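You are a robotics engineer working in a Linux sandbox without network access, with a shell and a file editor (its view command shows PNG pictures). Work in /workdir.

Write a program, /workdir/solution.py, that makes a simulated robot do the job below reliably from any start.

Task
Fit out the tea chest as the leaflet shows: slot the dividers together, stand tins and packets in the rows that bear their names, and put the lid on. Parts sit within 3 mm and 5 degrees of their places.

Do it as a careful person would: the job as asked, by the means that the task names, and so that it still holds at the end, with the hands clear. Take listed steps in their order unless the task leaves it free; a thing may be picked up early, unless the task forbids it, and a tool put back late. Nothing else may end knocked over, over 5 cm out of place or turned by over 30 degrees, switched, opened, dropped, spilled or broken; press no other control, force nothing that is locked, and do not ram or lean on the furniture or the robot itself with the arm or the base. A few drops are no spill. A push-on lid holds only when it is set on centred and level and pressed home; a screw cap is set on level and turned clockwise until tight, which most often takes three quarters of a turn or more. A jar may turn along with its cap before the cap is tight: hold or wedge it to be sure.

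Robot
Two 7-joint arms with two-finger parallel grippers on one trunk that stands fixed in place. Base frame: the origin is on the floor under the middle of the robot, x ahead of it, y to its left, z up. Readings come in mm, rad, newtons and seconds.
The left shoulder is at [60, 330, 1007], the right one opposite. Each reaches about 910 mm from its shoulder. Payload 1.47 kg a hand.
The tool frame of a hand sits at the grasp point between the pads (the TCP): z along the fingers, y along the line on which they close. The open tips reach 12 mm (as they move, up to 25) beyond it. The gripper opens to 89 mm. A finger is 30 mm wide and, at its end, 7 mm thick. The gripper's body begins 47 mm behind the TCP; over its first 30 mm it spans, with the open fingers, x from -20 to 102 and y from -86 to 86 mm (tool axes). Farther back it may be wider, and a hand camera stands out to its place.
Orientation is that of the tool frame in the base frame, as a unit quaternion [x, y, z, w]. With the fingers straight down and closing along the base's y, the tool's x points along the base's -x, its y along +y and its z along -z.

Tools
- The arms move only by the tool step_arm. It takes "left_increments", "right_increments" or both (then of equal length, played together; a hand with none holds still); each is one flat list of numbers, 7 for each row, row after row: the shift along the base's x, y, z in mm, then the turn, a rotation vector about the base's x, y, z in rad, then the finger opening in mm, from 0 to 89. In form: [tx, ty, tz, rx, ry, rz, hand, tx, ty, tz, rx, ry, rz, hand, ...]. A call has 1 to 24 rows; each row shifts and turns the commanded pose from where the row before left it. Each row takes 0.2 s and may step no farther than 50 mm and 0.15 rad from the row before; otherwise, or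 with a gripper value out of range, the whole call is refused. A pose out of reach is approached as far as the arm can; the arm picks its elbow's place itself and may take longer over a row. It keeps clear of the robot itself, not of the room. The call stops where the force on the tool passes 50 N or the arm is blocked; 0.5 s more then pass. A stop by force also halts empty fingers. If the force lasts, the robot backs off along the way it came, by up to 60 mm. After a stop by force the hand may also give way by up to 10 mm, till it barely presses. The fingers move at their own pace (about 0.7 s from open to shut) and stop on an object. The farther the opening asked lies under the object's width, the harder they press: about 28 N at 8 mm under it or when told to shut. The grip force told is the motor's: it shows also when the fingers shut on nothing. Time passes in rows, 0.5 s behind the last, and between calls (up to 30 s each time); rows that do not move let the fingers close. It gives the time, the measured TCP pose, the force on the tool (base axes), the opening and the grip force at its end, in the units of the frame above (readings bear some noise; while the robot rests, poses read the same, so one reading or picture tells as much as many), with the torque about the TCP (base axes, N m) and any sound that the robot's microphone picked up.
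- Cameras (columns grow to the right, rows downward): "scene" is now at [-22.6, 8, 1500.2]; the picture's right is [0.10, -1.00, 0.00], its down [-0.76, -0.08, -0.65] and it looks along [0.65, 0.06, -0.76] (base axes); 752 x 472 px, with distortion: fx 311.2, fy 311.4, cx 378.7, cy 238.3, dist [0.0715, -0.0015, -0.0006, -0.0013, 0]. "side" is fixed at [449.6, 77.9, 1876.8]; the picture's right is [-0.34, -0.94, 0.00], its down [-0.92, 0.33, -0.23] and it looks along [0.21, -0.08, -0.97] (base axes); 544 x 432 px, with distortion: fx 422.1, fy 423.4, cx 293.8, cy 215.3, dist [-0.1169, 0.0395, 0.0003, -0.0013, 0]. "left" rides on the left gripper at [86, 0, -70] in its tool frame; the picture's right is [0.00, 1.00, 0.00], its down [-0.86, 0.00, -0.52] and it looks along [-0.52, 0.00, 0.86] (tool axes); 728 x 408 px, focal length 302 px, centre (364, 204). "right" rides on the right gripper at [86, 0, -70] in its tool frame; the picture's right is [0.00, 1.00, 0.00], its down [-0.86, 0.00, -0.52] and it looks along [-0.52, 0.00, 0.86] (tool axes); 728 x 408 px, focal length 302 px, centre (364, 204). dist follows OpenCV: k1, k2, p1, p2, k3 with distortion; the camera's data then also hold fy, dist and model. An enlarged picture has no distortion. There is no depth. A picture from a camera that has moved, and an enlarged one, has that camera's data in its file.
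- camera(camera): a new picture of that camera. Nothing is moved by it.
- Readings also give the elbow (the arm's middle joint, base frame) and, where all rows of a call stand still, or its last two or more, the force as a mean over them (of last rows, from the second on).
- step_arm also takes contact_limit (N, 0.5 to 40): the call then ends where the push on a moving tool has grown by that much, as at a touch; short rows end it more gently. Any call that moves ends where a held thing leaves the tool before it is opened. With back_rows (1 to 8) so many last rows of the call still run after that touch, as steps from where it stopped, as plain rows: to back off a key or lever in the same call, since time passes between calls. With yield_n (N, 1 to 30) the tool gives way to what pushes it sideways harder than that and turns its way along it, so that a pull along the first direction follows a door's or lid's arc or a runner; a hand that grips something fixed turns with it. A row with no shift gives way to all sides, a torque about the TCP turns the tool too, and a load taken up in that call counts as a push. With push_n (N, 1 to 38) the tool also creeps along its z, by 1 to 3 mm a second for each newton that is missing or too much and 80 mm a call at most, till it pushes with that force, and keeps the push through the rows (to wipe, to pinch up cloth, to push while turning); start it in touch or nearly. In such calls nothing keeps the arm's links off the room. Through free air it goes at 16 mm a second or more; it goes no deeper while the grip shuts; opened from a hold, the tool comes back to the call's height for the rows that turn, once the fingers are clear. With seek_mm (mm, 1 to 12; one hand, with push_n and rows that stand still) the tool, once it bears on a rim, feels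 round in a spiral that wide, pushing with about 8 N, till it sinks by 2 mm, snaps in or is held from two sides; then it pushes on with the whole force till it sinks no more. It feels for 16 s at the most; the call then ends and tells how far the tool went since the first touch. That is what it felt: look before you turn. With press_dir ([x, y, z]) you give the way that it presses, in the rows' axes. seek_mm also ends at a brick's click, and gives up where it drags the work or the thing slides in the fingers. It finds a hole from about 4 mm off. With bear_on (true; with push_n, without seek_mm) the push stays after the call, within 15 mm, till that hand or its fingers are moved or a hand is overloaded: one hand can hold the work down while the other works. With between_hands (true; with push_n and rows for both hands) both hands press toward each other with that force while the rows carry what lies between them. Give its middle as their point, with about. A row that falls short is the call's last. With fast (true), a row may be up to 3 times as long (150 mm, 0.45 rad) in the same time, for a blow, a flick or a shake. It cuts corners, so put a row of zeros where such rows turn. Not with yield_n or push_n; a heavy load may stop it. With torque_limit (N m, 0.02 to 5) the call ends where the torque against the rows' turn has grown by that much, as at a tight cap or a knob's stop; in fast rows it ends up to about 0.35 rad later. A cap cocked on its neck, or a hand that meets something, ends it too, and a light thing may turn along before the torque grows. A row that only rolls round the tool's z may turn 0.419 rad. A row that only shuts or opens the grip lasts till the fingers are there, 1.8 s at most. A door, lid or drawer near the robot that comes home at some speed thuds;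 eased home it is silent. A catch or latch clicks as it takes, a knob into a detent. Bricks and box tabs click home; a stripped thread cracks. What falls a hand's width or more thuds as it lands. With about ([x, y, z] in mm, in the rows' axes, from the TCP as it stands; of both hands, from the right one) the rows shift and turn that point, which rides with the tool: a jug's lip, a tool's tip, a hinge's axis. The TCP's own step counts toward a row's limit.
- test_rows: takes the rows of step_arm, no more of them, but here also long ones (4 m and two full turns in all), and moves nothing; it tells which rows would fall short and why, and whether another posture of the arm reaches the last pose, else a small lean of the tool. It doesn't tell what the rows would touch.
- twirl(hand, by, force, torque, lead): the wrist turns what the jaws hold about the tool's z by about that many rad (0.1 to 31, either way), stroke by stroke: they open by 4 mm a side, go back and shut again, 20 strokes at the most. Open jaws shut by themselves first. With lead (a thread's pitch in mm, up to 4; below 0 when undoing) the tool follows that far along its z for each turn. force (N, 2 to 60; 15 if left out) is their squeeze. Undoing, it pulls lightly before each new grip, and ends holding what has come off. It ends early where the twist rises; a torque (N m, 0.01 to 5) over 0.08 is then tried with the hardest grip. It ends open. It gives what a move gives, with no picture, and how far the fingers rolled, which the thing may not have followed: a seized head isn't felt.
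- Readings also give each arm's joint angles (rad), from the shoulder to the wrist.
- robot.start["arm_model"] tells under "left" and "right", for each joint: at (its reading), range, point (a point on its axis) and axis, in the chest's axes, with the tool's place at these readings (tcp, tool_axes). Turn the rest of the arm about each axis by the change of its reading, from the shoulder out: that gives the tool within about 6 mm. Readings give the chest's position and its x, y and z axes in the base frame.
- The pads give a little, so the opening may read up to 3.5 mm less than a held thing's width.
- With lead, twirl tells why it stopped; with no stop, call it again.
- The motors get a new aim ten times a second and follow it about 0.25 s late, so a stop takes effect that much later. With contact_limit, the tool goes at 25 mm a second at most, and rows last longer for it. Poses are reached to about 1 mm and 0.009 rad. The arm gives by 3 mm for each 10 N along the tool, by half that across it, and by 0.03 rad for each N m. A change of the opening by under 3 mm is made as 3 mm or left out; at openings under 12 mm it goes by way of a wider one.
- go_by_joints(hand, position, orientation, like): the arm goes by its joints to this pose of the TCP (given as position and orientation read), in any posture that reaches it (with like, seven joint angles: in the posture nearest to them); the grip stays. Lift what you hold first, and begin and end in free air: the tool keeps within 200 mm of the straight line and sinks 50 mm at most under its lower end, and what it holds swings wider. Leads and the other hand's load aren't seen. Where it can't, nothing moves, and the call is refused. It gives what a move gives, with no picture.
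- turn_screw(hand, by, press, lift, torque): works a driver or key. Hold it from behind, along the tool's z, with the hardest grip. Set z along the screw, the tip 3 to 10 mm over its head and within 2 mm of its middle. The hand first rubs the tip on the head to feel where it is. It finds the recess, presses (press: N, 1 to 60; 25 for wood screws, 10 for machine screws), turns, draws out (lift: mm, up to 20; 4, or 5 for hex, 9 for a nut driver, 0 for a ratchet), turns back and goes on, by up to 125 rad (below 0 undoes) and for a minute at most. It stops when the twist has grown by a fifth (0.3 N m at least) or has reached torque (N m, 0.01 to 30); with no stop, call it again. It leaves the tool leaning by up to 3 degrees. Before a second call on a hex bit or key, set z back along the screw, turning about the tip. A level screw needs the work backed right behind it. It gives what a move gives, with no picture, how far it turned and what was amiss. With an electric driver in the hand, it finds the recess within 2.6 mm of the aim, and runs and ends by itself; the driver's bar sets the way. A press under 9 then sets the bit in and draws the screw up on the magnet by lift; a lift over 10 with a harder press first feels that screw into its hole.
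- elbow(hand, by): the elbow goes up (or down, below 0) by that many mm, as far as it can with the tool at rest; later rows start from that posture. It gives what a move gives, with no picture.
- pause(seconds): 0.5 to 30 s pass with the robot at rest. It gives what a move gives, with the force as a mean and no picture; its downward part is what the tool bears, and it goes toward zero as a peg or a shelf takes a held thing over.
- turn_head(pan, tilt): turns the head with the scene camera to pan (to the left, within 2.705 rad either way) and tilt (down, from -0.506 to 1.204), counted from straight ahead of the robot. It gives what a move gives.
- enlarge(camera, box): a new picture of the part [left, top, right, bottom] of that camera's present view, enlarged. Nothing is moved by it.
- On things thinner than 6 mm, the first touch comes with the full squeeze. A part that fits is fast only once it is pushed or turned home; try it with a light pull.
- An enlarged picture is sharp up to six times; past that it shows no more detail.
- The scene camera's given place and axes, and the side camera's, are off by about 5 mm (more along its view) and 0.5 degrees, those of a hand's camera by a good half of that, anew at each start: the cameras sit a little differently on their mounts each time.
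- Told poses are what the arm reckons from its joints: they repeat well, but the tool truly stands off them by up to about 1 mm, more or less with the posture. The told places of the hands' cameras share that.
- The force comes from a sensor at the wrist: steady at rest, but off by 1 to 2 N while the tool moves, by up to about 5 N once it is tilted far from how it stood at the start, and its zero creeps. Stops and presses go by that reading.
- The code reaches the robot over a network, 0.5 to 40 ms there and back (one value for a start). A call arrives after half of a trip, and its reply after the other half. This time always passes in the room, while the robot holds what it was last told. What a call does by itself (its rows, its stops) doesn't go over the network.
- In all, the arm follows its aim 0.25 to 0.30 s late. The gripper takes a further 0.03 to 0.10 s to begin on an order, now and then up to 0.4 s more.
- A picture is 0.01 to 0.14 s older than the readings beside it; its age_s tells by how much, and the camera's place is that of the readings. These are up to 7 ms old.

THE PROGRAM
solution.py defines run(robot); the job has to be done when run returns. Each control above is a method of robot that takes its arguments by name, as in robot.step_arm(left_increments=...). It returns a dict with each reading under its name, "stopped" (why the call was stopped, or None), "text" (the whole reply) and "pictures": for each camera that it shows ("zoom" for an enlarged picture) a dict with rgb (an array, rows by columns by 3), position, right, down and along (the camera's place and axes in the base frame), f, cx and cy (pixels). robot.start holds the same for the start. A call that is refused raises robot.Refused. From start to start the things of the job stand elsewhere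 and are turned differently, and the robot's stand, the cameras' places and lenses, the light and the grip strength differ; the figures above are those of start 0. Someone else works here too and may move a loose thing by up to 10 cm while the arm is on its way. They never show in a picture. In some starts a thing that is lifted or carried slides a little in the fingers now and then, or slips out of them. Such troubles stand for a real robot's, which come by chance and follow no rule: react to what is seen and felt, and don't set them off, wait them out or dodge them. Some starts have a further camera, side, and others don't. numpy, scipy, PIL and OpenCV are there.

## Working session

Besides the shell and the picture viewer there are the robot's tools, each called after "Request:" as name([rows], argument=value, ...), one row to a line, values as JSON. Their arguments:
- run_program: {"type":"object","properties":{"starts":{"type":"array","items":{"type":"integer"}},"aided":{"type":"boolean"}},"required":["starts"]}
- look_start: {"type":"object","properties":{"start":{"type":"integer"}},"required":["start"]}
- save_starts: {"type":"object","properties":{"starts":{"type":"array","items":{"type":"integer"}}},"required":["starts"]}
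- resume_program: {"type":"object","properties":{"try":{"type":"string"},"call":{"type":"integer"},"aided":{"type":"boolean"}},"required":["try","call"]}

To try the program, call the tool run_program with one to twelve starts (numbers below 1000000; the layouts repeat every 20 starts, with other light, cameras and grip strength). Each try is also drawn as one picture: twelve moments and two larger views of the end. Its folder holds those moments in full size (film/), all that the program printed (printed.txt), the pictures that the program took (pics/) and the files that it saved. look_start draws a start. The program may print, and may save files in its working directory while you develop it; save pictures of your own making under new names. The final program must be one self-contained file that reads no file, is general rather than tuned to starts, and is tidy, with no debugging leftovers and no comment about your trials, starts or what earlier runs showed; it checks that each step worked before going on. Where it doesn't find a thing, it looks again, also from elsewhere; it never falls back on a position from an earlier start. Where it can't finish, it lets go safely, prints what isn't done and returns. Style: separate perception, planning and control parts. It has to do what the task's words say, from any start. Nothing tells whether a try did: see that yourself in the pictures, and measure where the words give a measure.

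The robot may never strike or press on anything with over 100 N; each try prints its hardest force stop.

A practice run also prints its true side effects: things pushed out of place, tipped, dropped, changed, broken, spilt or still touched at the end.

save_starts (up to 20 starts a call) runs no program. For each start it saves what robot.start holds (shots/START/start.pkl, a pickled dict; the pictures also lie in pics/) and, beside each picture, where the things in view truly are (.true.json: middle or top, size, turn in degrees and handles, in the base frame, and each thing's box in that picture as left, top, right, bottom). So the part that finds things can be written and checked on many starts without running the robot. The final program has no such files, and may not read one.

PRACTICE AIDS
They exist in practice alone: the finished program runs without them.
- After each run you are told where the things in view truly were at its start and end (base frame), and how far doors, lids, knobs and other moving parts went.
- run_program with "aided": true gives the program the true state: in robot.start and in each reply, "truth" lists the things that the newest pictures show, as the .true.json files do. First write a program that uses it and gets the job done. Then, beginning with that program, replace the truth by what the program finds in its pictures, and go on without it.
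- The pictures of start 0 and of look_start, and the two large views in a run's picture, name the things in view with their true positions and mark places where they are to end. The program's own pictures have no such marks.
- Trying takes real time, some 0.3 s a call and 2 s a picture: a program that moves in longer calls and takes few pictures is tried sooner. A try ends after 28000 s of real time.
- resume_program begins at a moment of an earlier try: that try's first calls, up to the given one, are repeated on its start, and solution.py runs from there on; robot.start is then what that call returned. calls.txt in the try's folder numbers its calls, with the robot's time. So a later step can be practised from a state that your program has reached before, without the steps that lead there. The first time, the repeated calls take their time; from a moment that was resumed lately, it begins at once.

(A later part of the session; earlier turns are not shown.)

```bash
cd /workdir; ls; wc -l src/*.py; cat mk; cat mkd; ls runs 2>/dev/null | tail -5
```

```text
dev
ev
mk
mkd
nt
pics
rs
runs
shots
sm
solution.py
src
src_bak1
src_bak2
start0
tr
v
    13 src/00_head.py
    84 src/10_geometry.py
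   246 src/20_shapes.py
   358 src/30_vision.py
   466 src/40_world.py
   396 src/50_planning.py
   200 src/60_control.py
   160 src/65_lookout.py
   257 src/70_skills.py
   167 src/80_job.py
  2347 total
#!/bin/bash
cd /workdir; if [ "$1" = final ]; then cat src/*.py > solution.py; else cat src/*.py dev/shim.py > solution.py; fi; python3 -c "import solution" && wc -l solution.py
#!/bin/bash
# mkd goods divider lid latest_row : build with induced drops
cd /workdir; ./mk; sed "s/PG/$1/; s/PD/$2/; s/PL/$3/; s/LATE/$4/" dev/e6.py >> solution.py; python3 -c "import solution"
028_start136
028_start138
028_start139
028_start141
028_start142
```

```bash
cd /workdir; cat src/50_planning.py
```

```text
# ======================================================================================
# Planning: places, reach, grasps and ways
# ======================================================================================

REACH = 640.0                   # the longest span from shoulder to wrist that is planned for
ELBOW_ROOM = 470.0              # how far to either side a wrist may go
HAUL = 100.0                    # the height over the table at which both hands carry a divider
DOWN = np.diag([1.0, -1.0, -1.0])


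class Place:
    """Where the leaflet puts a part, in the chest's frame."""

    def __init__(self, shape, position, yaw=0.0):
        self.shape, self.local = shape, level_pose(position, yaw)
        self.attempts = 0

    def goals(self, chest):
        """The poses that fill the place, each with what it costs: words should face the front."""
        step = 180 if self.shape not in GOODS else 15 if self.shape.is_round else 90
        return [(self.pose(chest) @ level_pose((0, 0, 0), degrees * DEG),
                 40.0 * (self.shape in GOODS and degrees != 0)) for degrees in range(0, 360, step)]

    def pose(self, chest):
        return chest.pose @ self.local

    def nearest_goal(self, chest, pose):
        return min((goal for goal, _ in self.goals(chest)), key=lambda goal: length(pose.turn_to(goal)))

    def misfit(self, chest, thing):
        """How far a thing is from this place, as a share of what is allowed."""
        goal = self.nearest_goal(chest, thing.pose)
        turned = angle(goal.z, thing.pose.z) if self.shape.is_round else length(goal.turn_to(thing.pose))
        return max(length(thing.pose.p - goal.p) / 3, turned / (5 * DEG))


def leaflet(rows):
    """The places in the order in which they are filled."""
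    middle = FLOOR + LONG.half[2]
    places = [Place(LONG, (x, 0, middle), np.pi / 2) for x in (-CELL / 2, CELL / 2)]
    places += [Place(SHORT, (0, y, middle)) for y in (-CELL, 0, CELL)]
    places += [Place(shape, (x, ROWS[rows.index(shape)], FLOOR + shape.half[2]))
               for shape in GOODS for x in (CELL, 0, -CELL)]
    return places + [Place(LID, (0, 0, LEDGE))]


def tool_axes(azimuth, lean=0.0, roll=0.0):
    """Fingers down, camera toward an azimuth; leant toward that, then rolled about it (degrees)."""
    return turn(azimuth * DEG * Z) @ turn(roll * DEG * X) @ turn(-lean * DEG * Y) @ DOWN


def bearing(side, tool):
    return heading(tool.p - SHOULDER[side])


def swing_and_azimuth(tool, near):
    """A tool's tilt as a rotation vector, and the azimuth of its camera nearest to a given one."""
    swing = unit(np.cross(-Z, tool.z)) * angle(-Z, tool.z)
    return swing, near + (heading(turn(-swing) @ tool.x) - near + np.pi) % (2 * np.pi) - np.pi


def in_reach(side, tool):
    offset = tool.p - SHOULDER[side]
    along = offset @ tool.z
    span = np.hypot(along - FLANGE, length(offset - along * tool.z) - 76)
    if span > REACH or abs(tool.p[1] - FLANGE * tool.z[1]) > ELBOW_ROOM:
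        return False
    ahead = bearing(side, tool)
    swing, azimuth = swing_and_azimuth(tool, ahead)
    return length(swing) < 56 * DEG and abs(azimuth - ahead) < 150 * DEG


def between(side, start, end, pace, azimuth=None):
    """Poses from start to end, at most a pace apart; the wrist turns within its range."""
    swing_a, azimuth_a = swing_and_azimuth(start, bearing(side, start) if azimuth is None else azimuth)
    swing_b, azimuth_b = swing_and_azimuth(end, bearing(side, end))
    turning = np.hypot(length(swing_b - swing_a), azimuth_b - azimuth_a)
    count = int(np.ceil(max(length(end.p - start.p) / pace, turning / min(0.13, pace / 100), 1e-3)))
    return [Pose(start.p + share * (end.p - start.p), turn(swing_a + share * (swing_b - swing_a))
                 @ turn((azimuth_a + share * (azimuth_b - azimuth_a)) * Z) @ DOWN)
            for share in np.arange(1, count + 1) / count]


@functools.lru_cache(maxsize=None)
def hand_points(opening):
    return np.concatenate([box_surface(box, 7 if box[1, 2] > -20 else 18)[0]
                           for box in hand_blocks(opening)])


def clearance(points, things, table):
    """The least distance from some points to the table and these things."""
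    least = points[:, 2].min() - table
    for thing in things:
        corners = thing.corners
        near = ((points > corners.min(0) - 15) & (points < corners.max(0) + 15)).all(1)
        if near.any():
            least = min(least, thing.distance(points[near]).min())
    return least


class Grasp:
    """A way to hold a thing: the tool in the thing's frame as it closes, and once it holds it."""

    def __init__(self, closing, width, gaps, cost, holding=None):
        self.closing, self.width, self.cost = closing, width, cost
        self.openings = [round(width + gap) for gap in gaps]
        self.holding = holding or closing


def tool_at(tip, axes, opening):
    return Pose(np.asarray(tip) - fingertip(opening) * axes[:, 2], axes)


@functools.lru_cache(maxsize=None)
def goods_grasps(shape):
    """Across the top, with the fingers' lowest corners above the dividers once it is in its cell."""
    width, lowest = 2 * shape.half[0], 2 * LONG.half[2] + 2.5 - shape.half[2]
    grasps = []
    for azimuth in range(-180, 180, 15 if shape.is_round else 90):
        for lean in range(-54, 55, 3):
            axes = tool_axes(azimuth, lean)
            uphill = axes[:, 0] * np.sign(lean)
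            tip = lowest * Z + 15 * uphill[2] * Z + min(abs(lean) / 3, 5) * uphill * (1, 1, 0)
            cost = abs(lean - 6) + 8 * (lean < 0) + abs(azimuth) / 6
            grasps.append(Grasp(tool_at(tip, axes, width), width, (17, 11, 6), cost))
    return grasps


@functools.lru_cache(maxsize=None)
def divider_grasps(shape):
    """A pinch at the middle of the upper edge. Rolled, it tips the divider in its holders."""
    top, thickness = shape.half[2], 2 * shape.half[1]
    grasps = []
    for azimuth, lean, roll in itertools.product((0, 180), (15, 10, 0, 25), range(-40, 41, 2)):
        axes, depth = tool_axes(azimuth, lean, roll), 12 - min(abs(roll) / 10, 3)
        facing_sign = np.sign(axes[1, 2]) or 1.0
        tipped = turn(facing_sign * min(abs(roll), 11) * DEG * X)
        foot = np.array([0, 0.6 * facing_sign * (roll != 0), -top])
        near = foot + tipped @ (0, -facing_sign * thickness / 2, 2 * top - depth)
        far = foot + tipped @ (0, facing_sign * thickness / 2, 2 * top)
        tip = near + axes[:, 1] * ((far - near) @ axes[:, 1]) / 2
        holding = tool_at((0, 0, top - depth), tool_axes(azimuth, lean), thickness)
        cost = abs(roll) + abs(lean - 14) / 2
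        grasps.append(Grasp(tool_at(tip, axes, thickness), thickness, (16, 12, 8), cost, holding))
    return grasps


@functools.lru_cache(maxsize=None)
def lid_grasps(_):
    """By the head of the knob."""
    width = 2 * KNOB[1]
    return [Grasp(tool_at((KNOB[0] - 12) * Z, tool_axes(azimuth, lean), width), width, (27,), abs(lean - 10))
            for azimuth in range(-180, 180, 30) for lean in range(-20, 31, 5)]


def grasps_of(shape):
    return (goods_grasps if shape in GOODS else divider_grasps if shape in DIVIDERS else lid_grasps)(shape)


def all_round_grasps(thing):
    """Across any two opposite faces of a tin or packet, however it lies."""
    shape = thing.shape
    sides = [turn(azimuth * DEG * Z) for azimuth in range(0, 360, 20 if shape.is_round else 90)]
    ends = [turn(side * np.pi / 2 * X) for side in (-1, 1)]
    for frame, lean in itertools.product(sides + ends, range(0, 360, 9)):
        axes, by_ends = frame @ tool_axes(0, lean), abs(frame[2, 1]) > 0.5
        width = 2 * shape.half[2 if by_ends else 0]
        _, slant, pointing = (thing.pose.R @ axes)[2]
        for depth in (8, -2, -10) if pointing < -0.55 else ():
            # On a tin's round side the pads have to cover a part of the line where it is widest.
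            if by_ends or not shape.is_round or (5 - depth) * abs(np.tan(lean * DEG)) < 12:
                cost = 40 * (1 + pointing) + 60 * abs(slant) + 8 - depth
                yield Grasp(tool_at(depth * axes[:, 2], axes, width), width, (17, 11, 6), cost)


@functools.lru_cache(maxsize=None)
def edge_grasps(shape):
    """Across the width of a divider that lies flat, with room for the other hand at its middle."""
    half_length, half_thickness, half_width = shape.half
    pinches = np.concatenate([grasp.holding(hand_points(22)) for grasp in divider_grasps(shape) if grasp.cost < 1])
    grasps = []
    for x, face, azimuth, lean in itertools.product((-110, -85, -52, 52, 85, 110), (-1, 1), (0, 180), range(-40, 41, 8)):
        frame = turn(face * np.pi / 2 * X)
        for roll, depth in itertools.product((0, -8, 8, -16, 16, -24, 24), (-0.9, 3, 7, 11)):
            axes = tool_axes(azimuth, lean, roll)
            corner, side = 15 * np.sign(axes[2, 0].round(3)) * axes[:, 0], half_width * abs(axes[2, 1])
            tool = tool_at(frame @ (corner + (x, 0, side - half_thickness - depth)), frame @ axes, 2 * half_width)
            if abs(x) < half_length - 8 and 2 * side < depth + 3:
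                grasps.append(Grasp(tool, 2 * half_width, (16, 10), 2 * abs(lean) + 3 * abs(roll) - 3 * depth))
    near = pinches[pinches[:, 2] < 110]
    return [grasp for grasp in grasps if block_distance(hand_blocks(44), grasp.closing.local(near)).min() > 4]


class Transfer:
    """A planned move of a thing: which arm, how it holds it, and where it takes it."""

    def __init__(self, thing, side, grasp, opening, goal, cost):
        self.thing, self.side, self.grasp, self.opening = thing, side, grasp, opening
        self.goal, self.cost = goal, cost
        self.place = None               # the place that the goal fills, if any

    @property
    def tool(self):
        return self.thing.pose @ self.grasp.closing

    @property
    def vantage(self):
        """From where the hand looks at the thing before it is taken."""
        return hover_over(self.thing, self.tool, self.opening)


class Haul(Transfer):
    """A move of a divider between both shut hands. The clamp gives their poses in its frame."""

    def __init__(self, thing, clamp, goal):
        super().__init__(thing, "left", Grasp(clamp["left"], 0, (), 0), 60, goal, 0)
        self.clamp = clamp

    @property
    def vantage(self):
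        return Pose(self.thing.pose.p + (-80, 0, 110), tool_axes(0, 35))


def hover_over(thing, tool, opening):
    """The tool raised, and drawn back as it points, till the fingers are over the thing."""
    way = unit(Z - (thing.shape in DIVIDERS) * tool.z * 3)
    lowest = tool(hand_points(opening))[:, 2].min()
    return tool + way * (thing.corners[:, 2].max() + 8 - lowest) / way[2]


def free_opening(world, thing, side, grasp):
    """The widest opening with which the hand gets round a thing untouched, or None."""
    tool, others = thing.pose @ grasp.closing, world.besides(thing)
    fixed = [other for other in others if other.seated or other.shape is CHEST]
    if any(clearance(tool(hand_points(round(grasp.width) + gap)), fixed, -np.inf) < 2 for gap in (0, 5)):
        return None                     # the finger tips reach farther as they close
    for opening in grasp.openings:
        hover = hover_over(thing, tool, opening)
        poses = [tool.toward(hover, share) for share in (0, 0.5, 1)]
        if in_reach(side, hover) and all(
                clearance(pose(hand_points(opening)), others, world.table) > 2 for pose in poses):
            return opening
    return None


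def wrist_turn(side, tool):
    """How far the hand's camera is turned from the way the arm points."""
    ahead = bearing(side, tool)
    return abs(swing_and_azimuth(tool, ahead)[1] - ahead)


def plan_transfer(world, thing, grasps, goals_for, sides=tuple(SIDES)):
    """The best way to bring a thing to a goal, or None. goals_for(side, grasp) lists (pose, cost)."""
    options = []
    for grasp, side in itertools.product(grasps, sides):
        tool = thing.pose @ grasp.closing
        if in_reach(side, tool):
            cost = grasp.cost + 2 * wrist_turn(side, tool)
            cost += 20 * (side != ("right" if thing.shape in GOODS else "left"))
            cost += 15 * sum(length(tool.p - miss.p) < 8 and length(tool.turn_to(miss)) < 10 * DEG
                             for miss in world.misses)
            options += [(cost + extra, side, grasp, goal) for goal, extra in goals_for(side, grasp)]
    openings, others = {}, world.besides(thing)
    for cost, side, grasp, goal in sorted(options, key=lambda option: option[0]):
        tool = goal @ grasp.holding
        if openings.get((side, grasp), 0) is None or not (in_reach(side, tool) and in_reach(side, tool + 60 * Z)):
            continue
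        if (side, grasp) not in openings:
            openings[side, grasp] = free_opening(world, thing, side, grasp)
        if openings[side, grasp] and clearance(tool(hand_points(grasp.openings[-1])), others, world.table) > 1.5:
            return Transfer(thing, side, grasp, openings[side, grasp], goal, cost)
    return None


def plan_placing(world, things, places, sides=tuple(SIDES)):
    """The best transfer of one of these things to one of these places, or None."""
    plans = []
    for thing, place in itertools.product(things, places):
        if thing.shape is not place.shape or thing.pose.z[2] < (0.8 if thing.shape in GOODS else 0.55):
            continue
        loose = [other for other in world.besides(thing) if other.shape in KIT and not other.seated]
        if clearance(place.pose(world.chest)(thing.shape.core), loose, -np.inf) < 10:
            continue
        goals = [(goal, cost + 2 * length(thing.pose.turn_to(goal))) for goal, cost in place.goals(world.chest)]
        plan = plan_transfer(world, thing, grasps_of(thing.shape), lambda *_: goals, sides)
        if plan:
            plan.place = place
            plans.append(plan)
    return min(plans, key=lambda plan: plan.cost + length(plan.thing.pose.p - plan.goal.p) / 30, default=None)


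def plan_righting(world, thing):
    """Set a tin or packet on a free spot: upright, or else lying with its top toward the arm."""
    others = [other for other in world.besides(thing) if other.shape is not HOLDER]
    rooms = [(min(other.distance(home.pose.p[None])[0] for other in others), home.pose.p)
             for home in world.homes if home.shape in GOODS]
    spots = sorted(((p[0] / 20 - min(room, 70), *p[:2]) for room, p in rooms if room > 40))[:4]

    def goals_for(side, grasp):
        tool = grasp.holding
        first = Z if abs(tool.y[2]) < 0.5 else X
        for up in (sign * axis for sign in (-1, 1) for axis in (first, np.cross(tool.y, first))):
            if up[2] < -0.5 or up @ tool.z > -0.58:
                continue
            for azimuth, (spot_cost, x, y) in itertools.product(range(-120, 121, 30), spots):
                R = turn(azimuth * DEG * Z) @ axes_from(up, tool.x).T
                height = thing.shape.half[2 if up[2] > 0.5 else 0]
                goal = Pose((x, y, world.table + height), R)
                cost = 40 * (1 + up @ tool.z) + abs(azimuth) / 15 + spot_cost / 3
                if up[2] > 0.5:
                    yield goal, cost
                elif length(goal.p - thing.pose.p) > 30:
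                    yield goal, cost + 150 + 60 * angle(goal.z, (SHOULDER[side] - goal.p) * (1, 1, 0))

    return plan_transfer(world, thing, all_round_grasps(thing), goals_for)


def plan_handing_over(world, thing):
    """Take a fallen divider by its edges and hold it aslant, its top edge toward the other hand."""
    meeting = world.chest.pose.p + (-70, 0, 135)

    def goals_for(side, grasp):
        for yaw, half_turn in itertools.product((0, -25, 25), (0, np.pi)):
            goal = Pose(meeting, turn(yaw * DEG * Z) @ turn(SIDES[side] * np.pi / 4 * X) @ turn(half_turn * Z))
            yield goal, abs(yaw) / 3 + 8 * wrist_turn(side, goal @ grasp.holding)

    return plan_transfer(world, thing, edge_grasps(thing.shape), goals_for)


def clamping_pose(world, thing, side):
    """Where a shut hand stands just off its own end of a fallen divider, in that one's frame; or None."""
    out = thing.pose.x * np.copysign(1, thing.pose.x[1] * SIDES[side])
    frame = Pose(thing.pose.p + (thing.shape.half[0] + 18) * out, axes_from(np.cross(out, np.cross(Z, out)), out))
    across = frame.local(thing.pose.p + thing.pose.z) - frame.local(thing.pose.p)
    options = itertools.product((7, 4, 1, -1), (0, -4, 4, -8, 8), (0, 6, 12), range(-40, 41, 3))
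    for depth, aside, lean, roll in sorted(options, key=lambda o: abs(o[3]) / 3 + o[2] + abs(o[1]) - 2 * o[0]):
        axes = tool_axes(0, lean, roll)
        tool = frame @ tool_at(aside * across + depth * axes[:, 2], axes, 0)
        poses = [tool.toward(hover_over(thing, tool, 0), share) for share in (0, 0.5, 1)]
        if in_reach(side, tool) and in_reach(side, tool + HAUL * Z) and all(
                clearance(pose(hand_points(0)), world.besides(thing), world.table) > 0.6 for pose in poses):
            return thing.pose.inverse() @ tool
    return None


def plan_hauling(world, thing):
    """Carry a divider between both hands on to the lid, where one hand can take it by its edges."""
    clamp = {side: clamping_pose(world, thing, side) for side in SIDES}
    lids = [lid for lid in world.of_kind(LID) if not world.astray(lid)]
    if not lids or not all(clamp.values()):
        return None
    along = np.copysign(1, thing.pose.x[1]) * Y
    level = thing.pose.turned(unit(np.cross(thing.pose.x, along)) * angle(thing.pose.x, along)).R
    flat = axes_from(np.copysign(1, level[0, 2]) * X, along)
    spots = [lids[0].pose((x, y, LID.half[2])) for x in range(-80, 81, 20) for y in range(-110, 111, 20)]
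    for R, spot in itertools.product((flat, level), sorted(spots, key=length)):
        goal = Pose(spot + (rest_height(thing.shape, R) + 1) * Z, R)
        tools = {side: goal @ tool for side, tool in clamp.items()}
        points = np.concatenate([goal(thing.shape.points), *(tool(hand_points(0)) for tool in tools.values())])
        if length(goal.p - thing.pose.p) > 50 and all(in_reach(*pair) for pair in tools.items()) and clearance(
                points + 8 * Z, world.besides(thing), world.table) > 0:
            return Haul(thing, clamp, goal)
    return None


def plan_rescue(world, thing):
    """A transfer after which a thing that can't go to its place at once is better placed for it."""
    if thing.shape in GOODS:
        return plan_righting(world, thing)
    if thing.shape in DIVIDERS:
        return plan_handing_over(world, thing) or plan_hauling(world, thing)
    poses = [home.pose.turned(yaw * Z) for home in world.homes if home.shape is LID for yaw in (0, np.pi)]
    goals = [(pose, 20 * length(thing.pose.turn_to(pose))) for pose in poses]
    return plan_transfer(world, thing, lid_grasps(LID), lambda *_: goals)


def plan_making_room(world, thing):
    """Set aside a tin or packet in the chest that alone keeps the hand from a fallen thing."""
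    for other in [t for t in world.besides(thing) if t.shape in GOODS and world.in_chest(t)]:
        without = copy.copy(world)
        without.forget(other)
        if length(other.pose.p - thing.pose.p) < 2 * CELL and plan_rescue(without, thing):
            return plan_righting(world, other)
    return None


def way_over(side, start, end, points, things, table, margin):
    """Corners of a way up, across and down that keeps points of the tool frame clear."""
    lowest = min(start.p[2], end.p[2])
    for height in np.arange(lowest, lowest + 240, 4):
        corners = [pose + max(height - pose.p[2], 0) * Z for pose in (start, end)]
        poses = [corners[0], *between(side, *corners, 14)[:-1]]
        if all(clearance(pose(points), things, table) > margin for pose in poses):
            break
    return [*corners, end]
```

```bash
cd /workdir; cat src/00_head.py src/60_control.py src/65_lookout.py
```

```text
"""Fit out the tea chest: two long and three short dividers, twelve tins and packets, the lid.

Parts of this file: geometry, shapes, perception, planning, control, and the job itself.
Lengths are in mm, forces in N, angles in rad unless a name or a comment says degrees.
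"""
import copy
import functools
import itertools

import cv2
import numpy as np
from scipy.spatial.transform import Rotation


# ======================================================================================
# Control: the arms and the cameras
# ======================================================================================

class Trouble(Exception):
    """A step did not go as planned; the scene has to be looked at anew."""


class Arm:
    """One arm, with the thing that it holds."""

    def __init__(self, rig, side):
        self.rig, self.side = rig, side
        self.aim = min(self.opening, 88.0)
        self.load = self.in_hand = None # the thing that it holds, and its pose in the tool's frame
        self.width = self.origin = None # how wide that is between the fingers, and where it lay
        self.zero = np.zeros(3)         # the force reading with nothing touched
        self.lead = np.zeros(3)         # how far nudges have put the aim ahead of the tool
        self.home = Pose((430, 420 * SIDES[side], 1000), tool_axes(0, 10))

    def reading(self, name):
        return self.rig.readings[f"{self.side}_{name}"]

    @property
    def pose(self):
        return Pose(self.reading("position"), Rotation.from_quat(self.reading("orientation")).as_matrix())

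    @property
    def opening(self):
        return float(self.reading("opening"))

    @property
    def force(self):
        return np.array(self.reading("wrist_force")) - self.zero

    @property
    def bent_back(self):
        """Whether the wrist is bent past straight, from where only a move by joints is sure to lead on."""
        return self.reading("joint angles")[5] < -0.3

    @property
    def solids(self):
        return arm_solids(self.side, self.pose, self.opening, np.array(self.reading("elbow")))

    def tare(self):
        self.zero = np.array(self.reading("wrist_force"))

    def take(self, thing, in_hand):
        self.load, self.in_hand = thing, in_hand
        thing.pose, thing.held = self.pose @ in_hand, True

    def forget_load(self):
        if self.load:
            self.load.held, self.load = False, None

    def tool_for(self, pose):
        """The tool's pose that puts the held thing at this pose."""
        return pose @ self.in_hand.inverse()

    def send(self, steps, touch=None):
        """Play steps (shift, turn). With touch (N), stop at a touch and return whether one came."""
        limit = {} if touch is None else {"contact_limit": touch}
        for first in range(0, len(steps), 24):
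            rows = [float(v) for step in steps[first:first + 24] for v in (*step, self.aim)]
            reply = self.rig.call("step_arm", **{f"{self.side}_increments": rows}, **limit)
            stopped = reply["stopped"]
            if self.load:
                self.load.pose = self.pose @ self.in_hand
                if self.opening < self.width - 4 or "left the tool" in (stopped or ""):
                    name = self.load.shape.name
                    self.forget_load()
                    raise Trouble(f"the {name} slipped out of the fingers")
            if "out of reach" in reply["text"]:
                raise Trouble(f"the {self.side} arm fell short")
            if stopped and touch is None:
                raise Trouble(f"the {self.side} arm stopped: {stopped}")
            if stopped:
                return True
        return False

    def move(self, *corners, pace=40.0, touch=None):
        """Go through these poses in straight lines, pausing at each."""
        here, steps = self.pose, []
        azimuth = bearing(self.side, here) + SIDES[self.side] * self.reading("joint angles")[6]
        for corner in corners:
            if steps and length(corner.p - here.p) < 0.5 and length(here.turn_to(corner)) < 0.005:
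                continue
            steps += [np.zeros(6)] * bool(steps)
            for pose in between(self.side, here, corner, pace, azimuth):
                steps.append(np.r_[pose.p - here.p, here.turn_to(pose)])
                here = pose
            azimuth = None
        steps[0][:3] -= self.lead
        self.lead = np.zeros(3)
        touched = self.send(steps, touch)
        if not touched and length(self.pose.p - here.p) > 12:
            raise Trouble(f"the {self.side} arm fell short")
        return touched

    def settle(self, target, tries=3):
        """Correct the last bit, which the joints' friction holds back."""
        for _ in range(tries):
            if length(self.pose.p - target.p) < 0.7 and length(self.pose.turn_to(target)) < 0.007:
                break
            self.move(target, pace=10)

    def nudge(self, shift, turning=(0, 0, 0), rows=1):
        """Shift and turn the arm's aim, wherever the tool itself stands."""
        aim = self.pose.p + self.lead + shift
        self.send([np.r_[shift, turning] / rows] * rows)
        self.lead = aim - self.pose.p

    def touch_down(self, depth):
        """Lower the tool till it bears lightly on something, and tell whether it does."""
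        self.tare()
        lowest = self.pose + -depth * Z
        for _ in range(4):
            self.move(lowest, pace=2.5, touch=5)
            for _ in range(3):
                self.nudge(-2 * Z)
                if self.force[2] > 2:
                    return True
        return False

    def grip(self, opening):
        self.aim = float(np.clip(opening, 0, 88))
        self.send([np.zeros(6)])

    def let_go(self, opening):
        self.forget_load()
        self.grip(opening)

    def swing(self, pose):
        """Go through free air by the joints, into a posture with the elbow up."""
        try:
            self.rig.call("go_by_joints", hand=self.side, position=pose.p.tolist(),
                          orientation=Rotation.from_matrix(pose.R).as_quat().tolist(),
                          like=[0.0, -0.4, 0.0, 2.3, 0.0, 0.9, 0.0])
        except Trouble:
            pass
        self.lead = np.zeros(3)
        if length(self.pose.p - pose.p) > 20 or length(self.pose.turn_to(pose)) > 0.1:
            self.move(pose)


class Rig:
    """The robot: its latest readings, its arms and its cameras."""

    def __init__(self, robot):
        self.robot, self.readings = robot, dict(robot.start)
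        self.arms = {side: Arm(self, side) for side in SIDES}
        self.mounts = {"scene": Mount((5, 5, 10), 0.6), **{side: Mount((3, 3, 6), 0.35) for side in SIDES}}
        self.head = None

    def call(self, name, **arguments):
        try:
            reply = getattr(self.robot, name)(**arguments)
        except self.robot.Refused as refusal:
            raise Trouble(f"{name} was refused: {refusal}") from None
        self.readings.update(reply)
        return reply

    def other(self, arm):
        return next(other for other in self.arms.values() if other is not arm)

    def move_both(self, paths):
        """Take the tools, together, through a list of poses for each arm."""
        rows = {f"{arm.side}_increments": [float(v) for a, b in zip([arm.pose, *path], path)
                                           for v in (*(b.p - a.p), *a.turn_to(b), arm.aim)]
                for arm, path in paths.items()}
        reply = self.call("step_arm", **rows)
        if reply["stopped"] or "out of reach" in reply["text"]:
            raise Trouble("the two arms did not get there")

    def as_view(self, camera, picture):
        return View(picture, self.mounts[camera], [s for arm in self.arms.values() for s in arm.solids])

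    def turn_head(self, pan, tilt):
        self.call("turn_head", pan=pan, tilt=tilt)
        self.head = self.as_view("scene", self.call("camera", camera="scene")["pictures"]["scene"])

    def view(self, side):
        return self.as_view(side, self.call("camera", camera=side)["pictures"][side])

    def enlarge(self, camera, low, high, size):
        """A view that takes in these pixels of a camera's picture, as large as is sharp."""
        half = size * np.clip(((high - low) / size).max(), 1 / 6, 1) / 2
        middle = np.clip((low + high) / 2, half, size - half)
        box = [int(round(v)) for v in (*(middle - half), *(middle + half))]
        return self.as_view(camera, self.call("enlarge", camera=camera, box=box)["pictures"]["zoom"])

    def zoom(self, camera, points):
        """A view that takes in these points."""
        if camera == "scene":
            pixels, size = self.head.project(points), self.head.size
        else:
            seen, size = (self.arms[camera].pose @ EYE).local(points), np.array([728, 408])
            pixels = size / 2 + 302 * seen[:, :2] / np.maximum(seen[:, 2:], 1)
        return self.enlarge(camera, pixels.min(0) - 6, pixels.max(0) + 6, size)

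# ======================================================================================
# Looking: which pictures to take, to keep the world up to date
# ======================================================================================

class Lookout:
    def __init__(self, rig):
        self.rig, self.world = rig, None
        self.aheads = itertools.cycle((10, -70, -50, 35, -20))

    def find_chest(self):
        for pan, tilt in ((0.0, 0.8), (0.4, 0.8), (-0.4, 0.8), (0.0, 1.1), (0.0, 0.5)):
            self.rig.turn_head(pan, tilt)
            size = self.rig.head.size
            for share in (0.25, 0.15):
                chest = find_chest(self.rig.enlarge("scene", size * (0.5 - share), size * (0.5 + share), size))
                if chest:
                    return chest
        raise Trouble("the chest was not found")

    def feel_table(self, arm):
        """Take the height of the table from a light touch on the floor of the chest. Tells if it came."""
        chest, start = self.world.chest.pose, arm.pose
        arm.aim = 0.0
        arm.move(tool_at(chest.p + (FLOOR + 40) * Z, tool_axes(0), 0))
        touched = arm.touch_down(75)
        self.world.table = arm.pose((0, 0, fingertip(arm.opening)))[2] - FLOOR
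        arm.move(start)
        return touched

    def begin(self):
        """Find the chest, and bring all cameras to agree on where it is."""
        for _ in range(3):
            self.world = World(self.find_chest())
            chest, felt = self.world.chest, False
            views = [self.rig.zoom("scene", chest.corners)]
            for side, sign in SIDES.items():
                arm = self.rig.arms[side]
                arm.move(Pose(chest.pose.p + (-30, 10 * sign, 172), tool_axes(0, 15)))
                views.append(self.rig.view(side))
                felt = felt or self.feel_table(arm)
                arm.move(Pose(chest.pose.p + (-50, 75 * sign, 155), tool_axes(-83 * sign, 25)))
                views.append(self.rig.view(side))
                arm.move(arm.home)
                arm.swing(arm.home)
            if felt and len({view.mount for view in self.world.calibrate(views)}) == len(self.rig.mounts):
                self.world.read_rows(views[0])
                return
        raise Trouble("the cameras do not agree on the chest")

    def tiles(self, *asides):
        """Scene views of patches of the table, so far to the left of the chest."""
        patch = np.array(list(itertools.product((-130, 180), (-165, 165), (0, 50))))
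        return [self.rig.zoom("scene", self.world.chest.pose.p + aside * Y + patch) for aside in asides]

    def views_from_above(self):
        """The table from the hands' cameras, from somewhere else each time."""
        views = []
        for side, asides in (("left", (300, 60)), ("right", (-330, -120))):
            arm = self.rig.arms[side]
            for aside in asides:
                arm.swing(Pose(self.world.chest.pose.p + (next(self.aheads), aside, 215), tool_axes(0, 30)))
                views.append(self.rig.view(side))
            arm.swing(arm.home)
        self.world.align(views)
        return views

    def find_chest_again(self):
        """Follow a chest that has been moved far. Gives views of the table round it."""
        known = self.world.chest.pose
        self.world.move_chest(self.find_chest().pose)
        views = self.tiles(0, 300, -300)
        if not self.world.track_chest(views):
            self.world.move_chest(known)
            raise Trouble("the chest is not seen")
        return views

    def survey(self, first=False):
        """Check every known part against new pictures, and look for those that are missing."""
        world, views = self.world, self.tiles(0, 300, -300)
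        uncovered = world.uncovered()
        if not world.track_chest(views) and uncovered:
            views = self.find_chest_again()
        for thing in [t for t in world.things if t.shape in KIT and not t.seated]:
            if uncovered or not world.in_chest(thing):
                world.confirm(views, thing)
        for shape in KIT if first else ():
            world.find(views, shape, any_way_up=False)
        for _ in range(2):
            if world.missing():
                more = views + self.views_from_above() + self.tiles(440, -440)
                for shape in KIT:
                    world.find(more, shape, any_way_up=True)

    def views_from_afar(self, thing, cameras):
        """Views of a thing along with the chest, from those of these cameras that see the chest."""
        world, views = self.world, []
        for camera in cameras:
            view = self.rig.zoom(camera, np.concatenate([thing.corners, world.chest.corners]))
            sighted = world.sight_chest(view)
            if sighted:
                world.register(view, sighted)
                view.slack.sigma = Slack(1.2, 0.08).sigma
                views.append(view)
        return views

    def look_at(self, arm, thing):
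        """Make sure of a thing with the hand's camera, and of a fallen divider from afar as well."""
        world, views = self.world, [self.rig.view(arm.side)]
        inside = world.in_chest(thing) and world.track_chest(views)
        if thing.shape in DIVIDERS and world.astray(thing):
            views += self.views_from_afar(thing, ["scene"])
        turning = 3 if thing.shape in GOODS else 0.7
        least = 0.7 * SEEN if thing.held else SEEN      # the fingers feel that a held thing is there
        if world.track(views, world.resting_guess(thing, 2, turning), inside, least) < least:
            raise Trouble(f"the {thing.shape.name} is not where it was")
        if thing.shape in GOODS:
            sunk = world.floor_under(thing) - thing.pose(thing.shape.points)[:, 2].min() - 0.7
            thing.pose = thing.pose.turned((word_turn(views[0], thing) or 0) * thing.pose.z) + max(sunk, 0) * Z

    def views_of_work(self, arm, thing, helper=None):
        """The thing and the chest from the hand, and for large things from afar as well."""
        views = [self.rig.view(arm.side)]
        seen = self.world.track_chest(views)
        views += self.views_from_afar(thing, ("scene", helper.side) if helper else ())
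        if not seen and len(views) == 1:
            raise Trouble("the chest is not where it was")
        return views

    def measure_load(self, arm, helper=None):
        """Measure how the held thing sits in the fingers, and where the chest is from it."""
        thing, tool = arm.load, arm.pose
        views = self.views_of_work(arm, thing, helper)
        askew = 1.5 if thing.shape is LID else 0.7
        for scale in (1, 3):
            guess = Guess(thing, scale * np.array([2, 0.4, 2]), scale * np.array([askew, 3, askew]),
                          tool.R, tool((0, 0, 18)))
            if self.world.track(views, guess, anchored=True) >= SEEN:
                rolled = word_turn(views[0], thing) if thing.shape.is_round else None
                if rolled and np.cos(rolled) > np.cos(20 * DEG):
                    thing.pose = thing.pose.turned(rolled * thing.pose.z)
                arm.take(thing, tool.inverse() @ thing.pose)
                return
        raise Trouble(f"the {thing.shape.name} is not seen in the hand")

    def check_placed(self, arm, thing, helper=None):
        views = self.views_of_work(arm, thing, helper)
        if self.world.track(views, self.world.resting_guess(thing, 1.5, 1.5), anchored=True) < SEEN:
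            raise Trouble(f"the {thing.shape.name} is not where it was let go")

    def check_lid(self, arm, lid, helper):
        """The lid hides the chest, but it sinks to the ledge only where the chest is under it."""
        views = [self.rig.view(arm.side), *(self.rig.zoom(camera, lid.corners) for camera in ("scene", helper.side))]
        for view in views[1:]:
            view.slack.sigma = Slack(1.2, 0.08).sigma
        seat = lid.pose
        if self.world.track(views, Guess(lid, 2, 0.7)) < SEEN:
            raise Trouble("the lid is not where it was let go")
        if self.world.level(lid):
            lid.pose, lid.seated = seat, True
```

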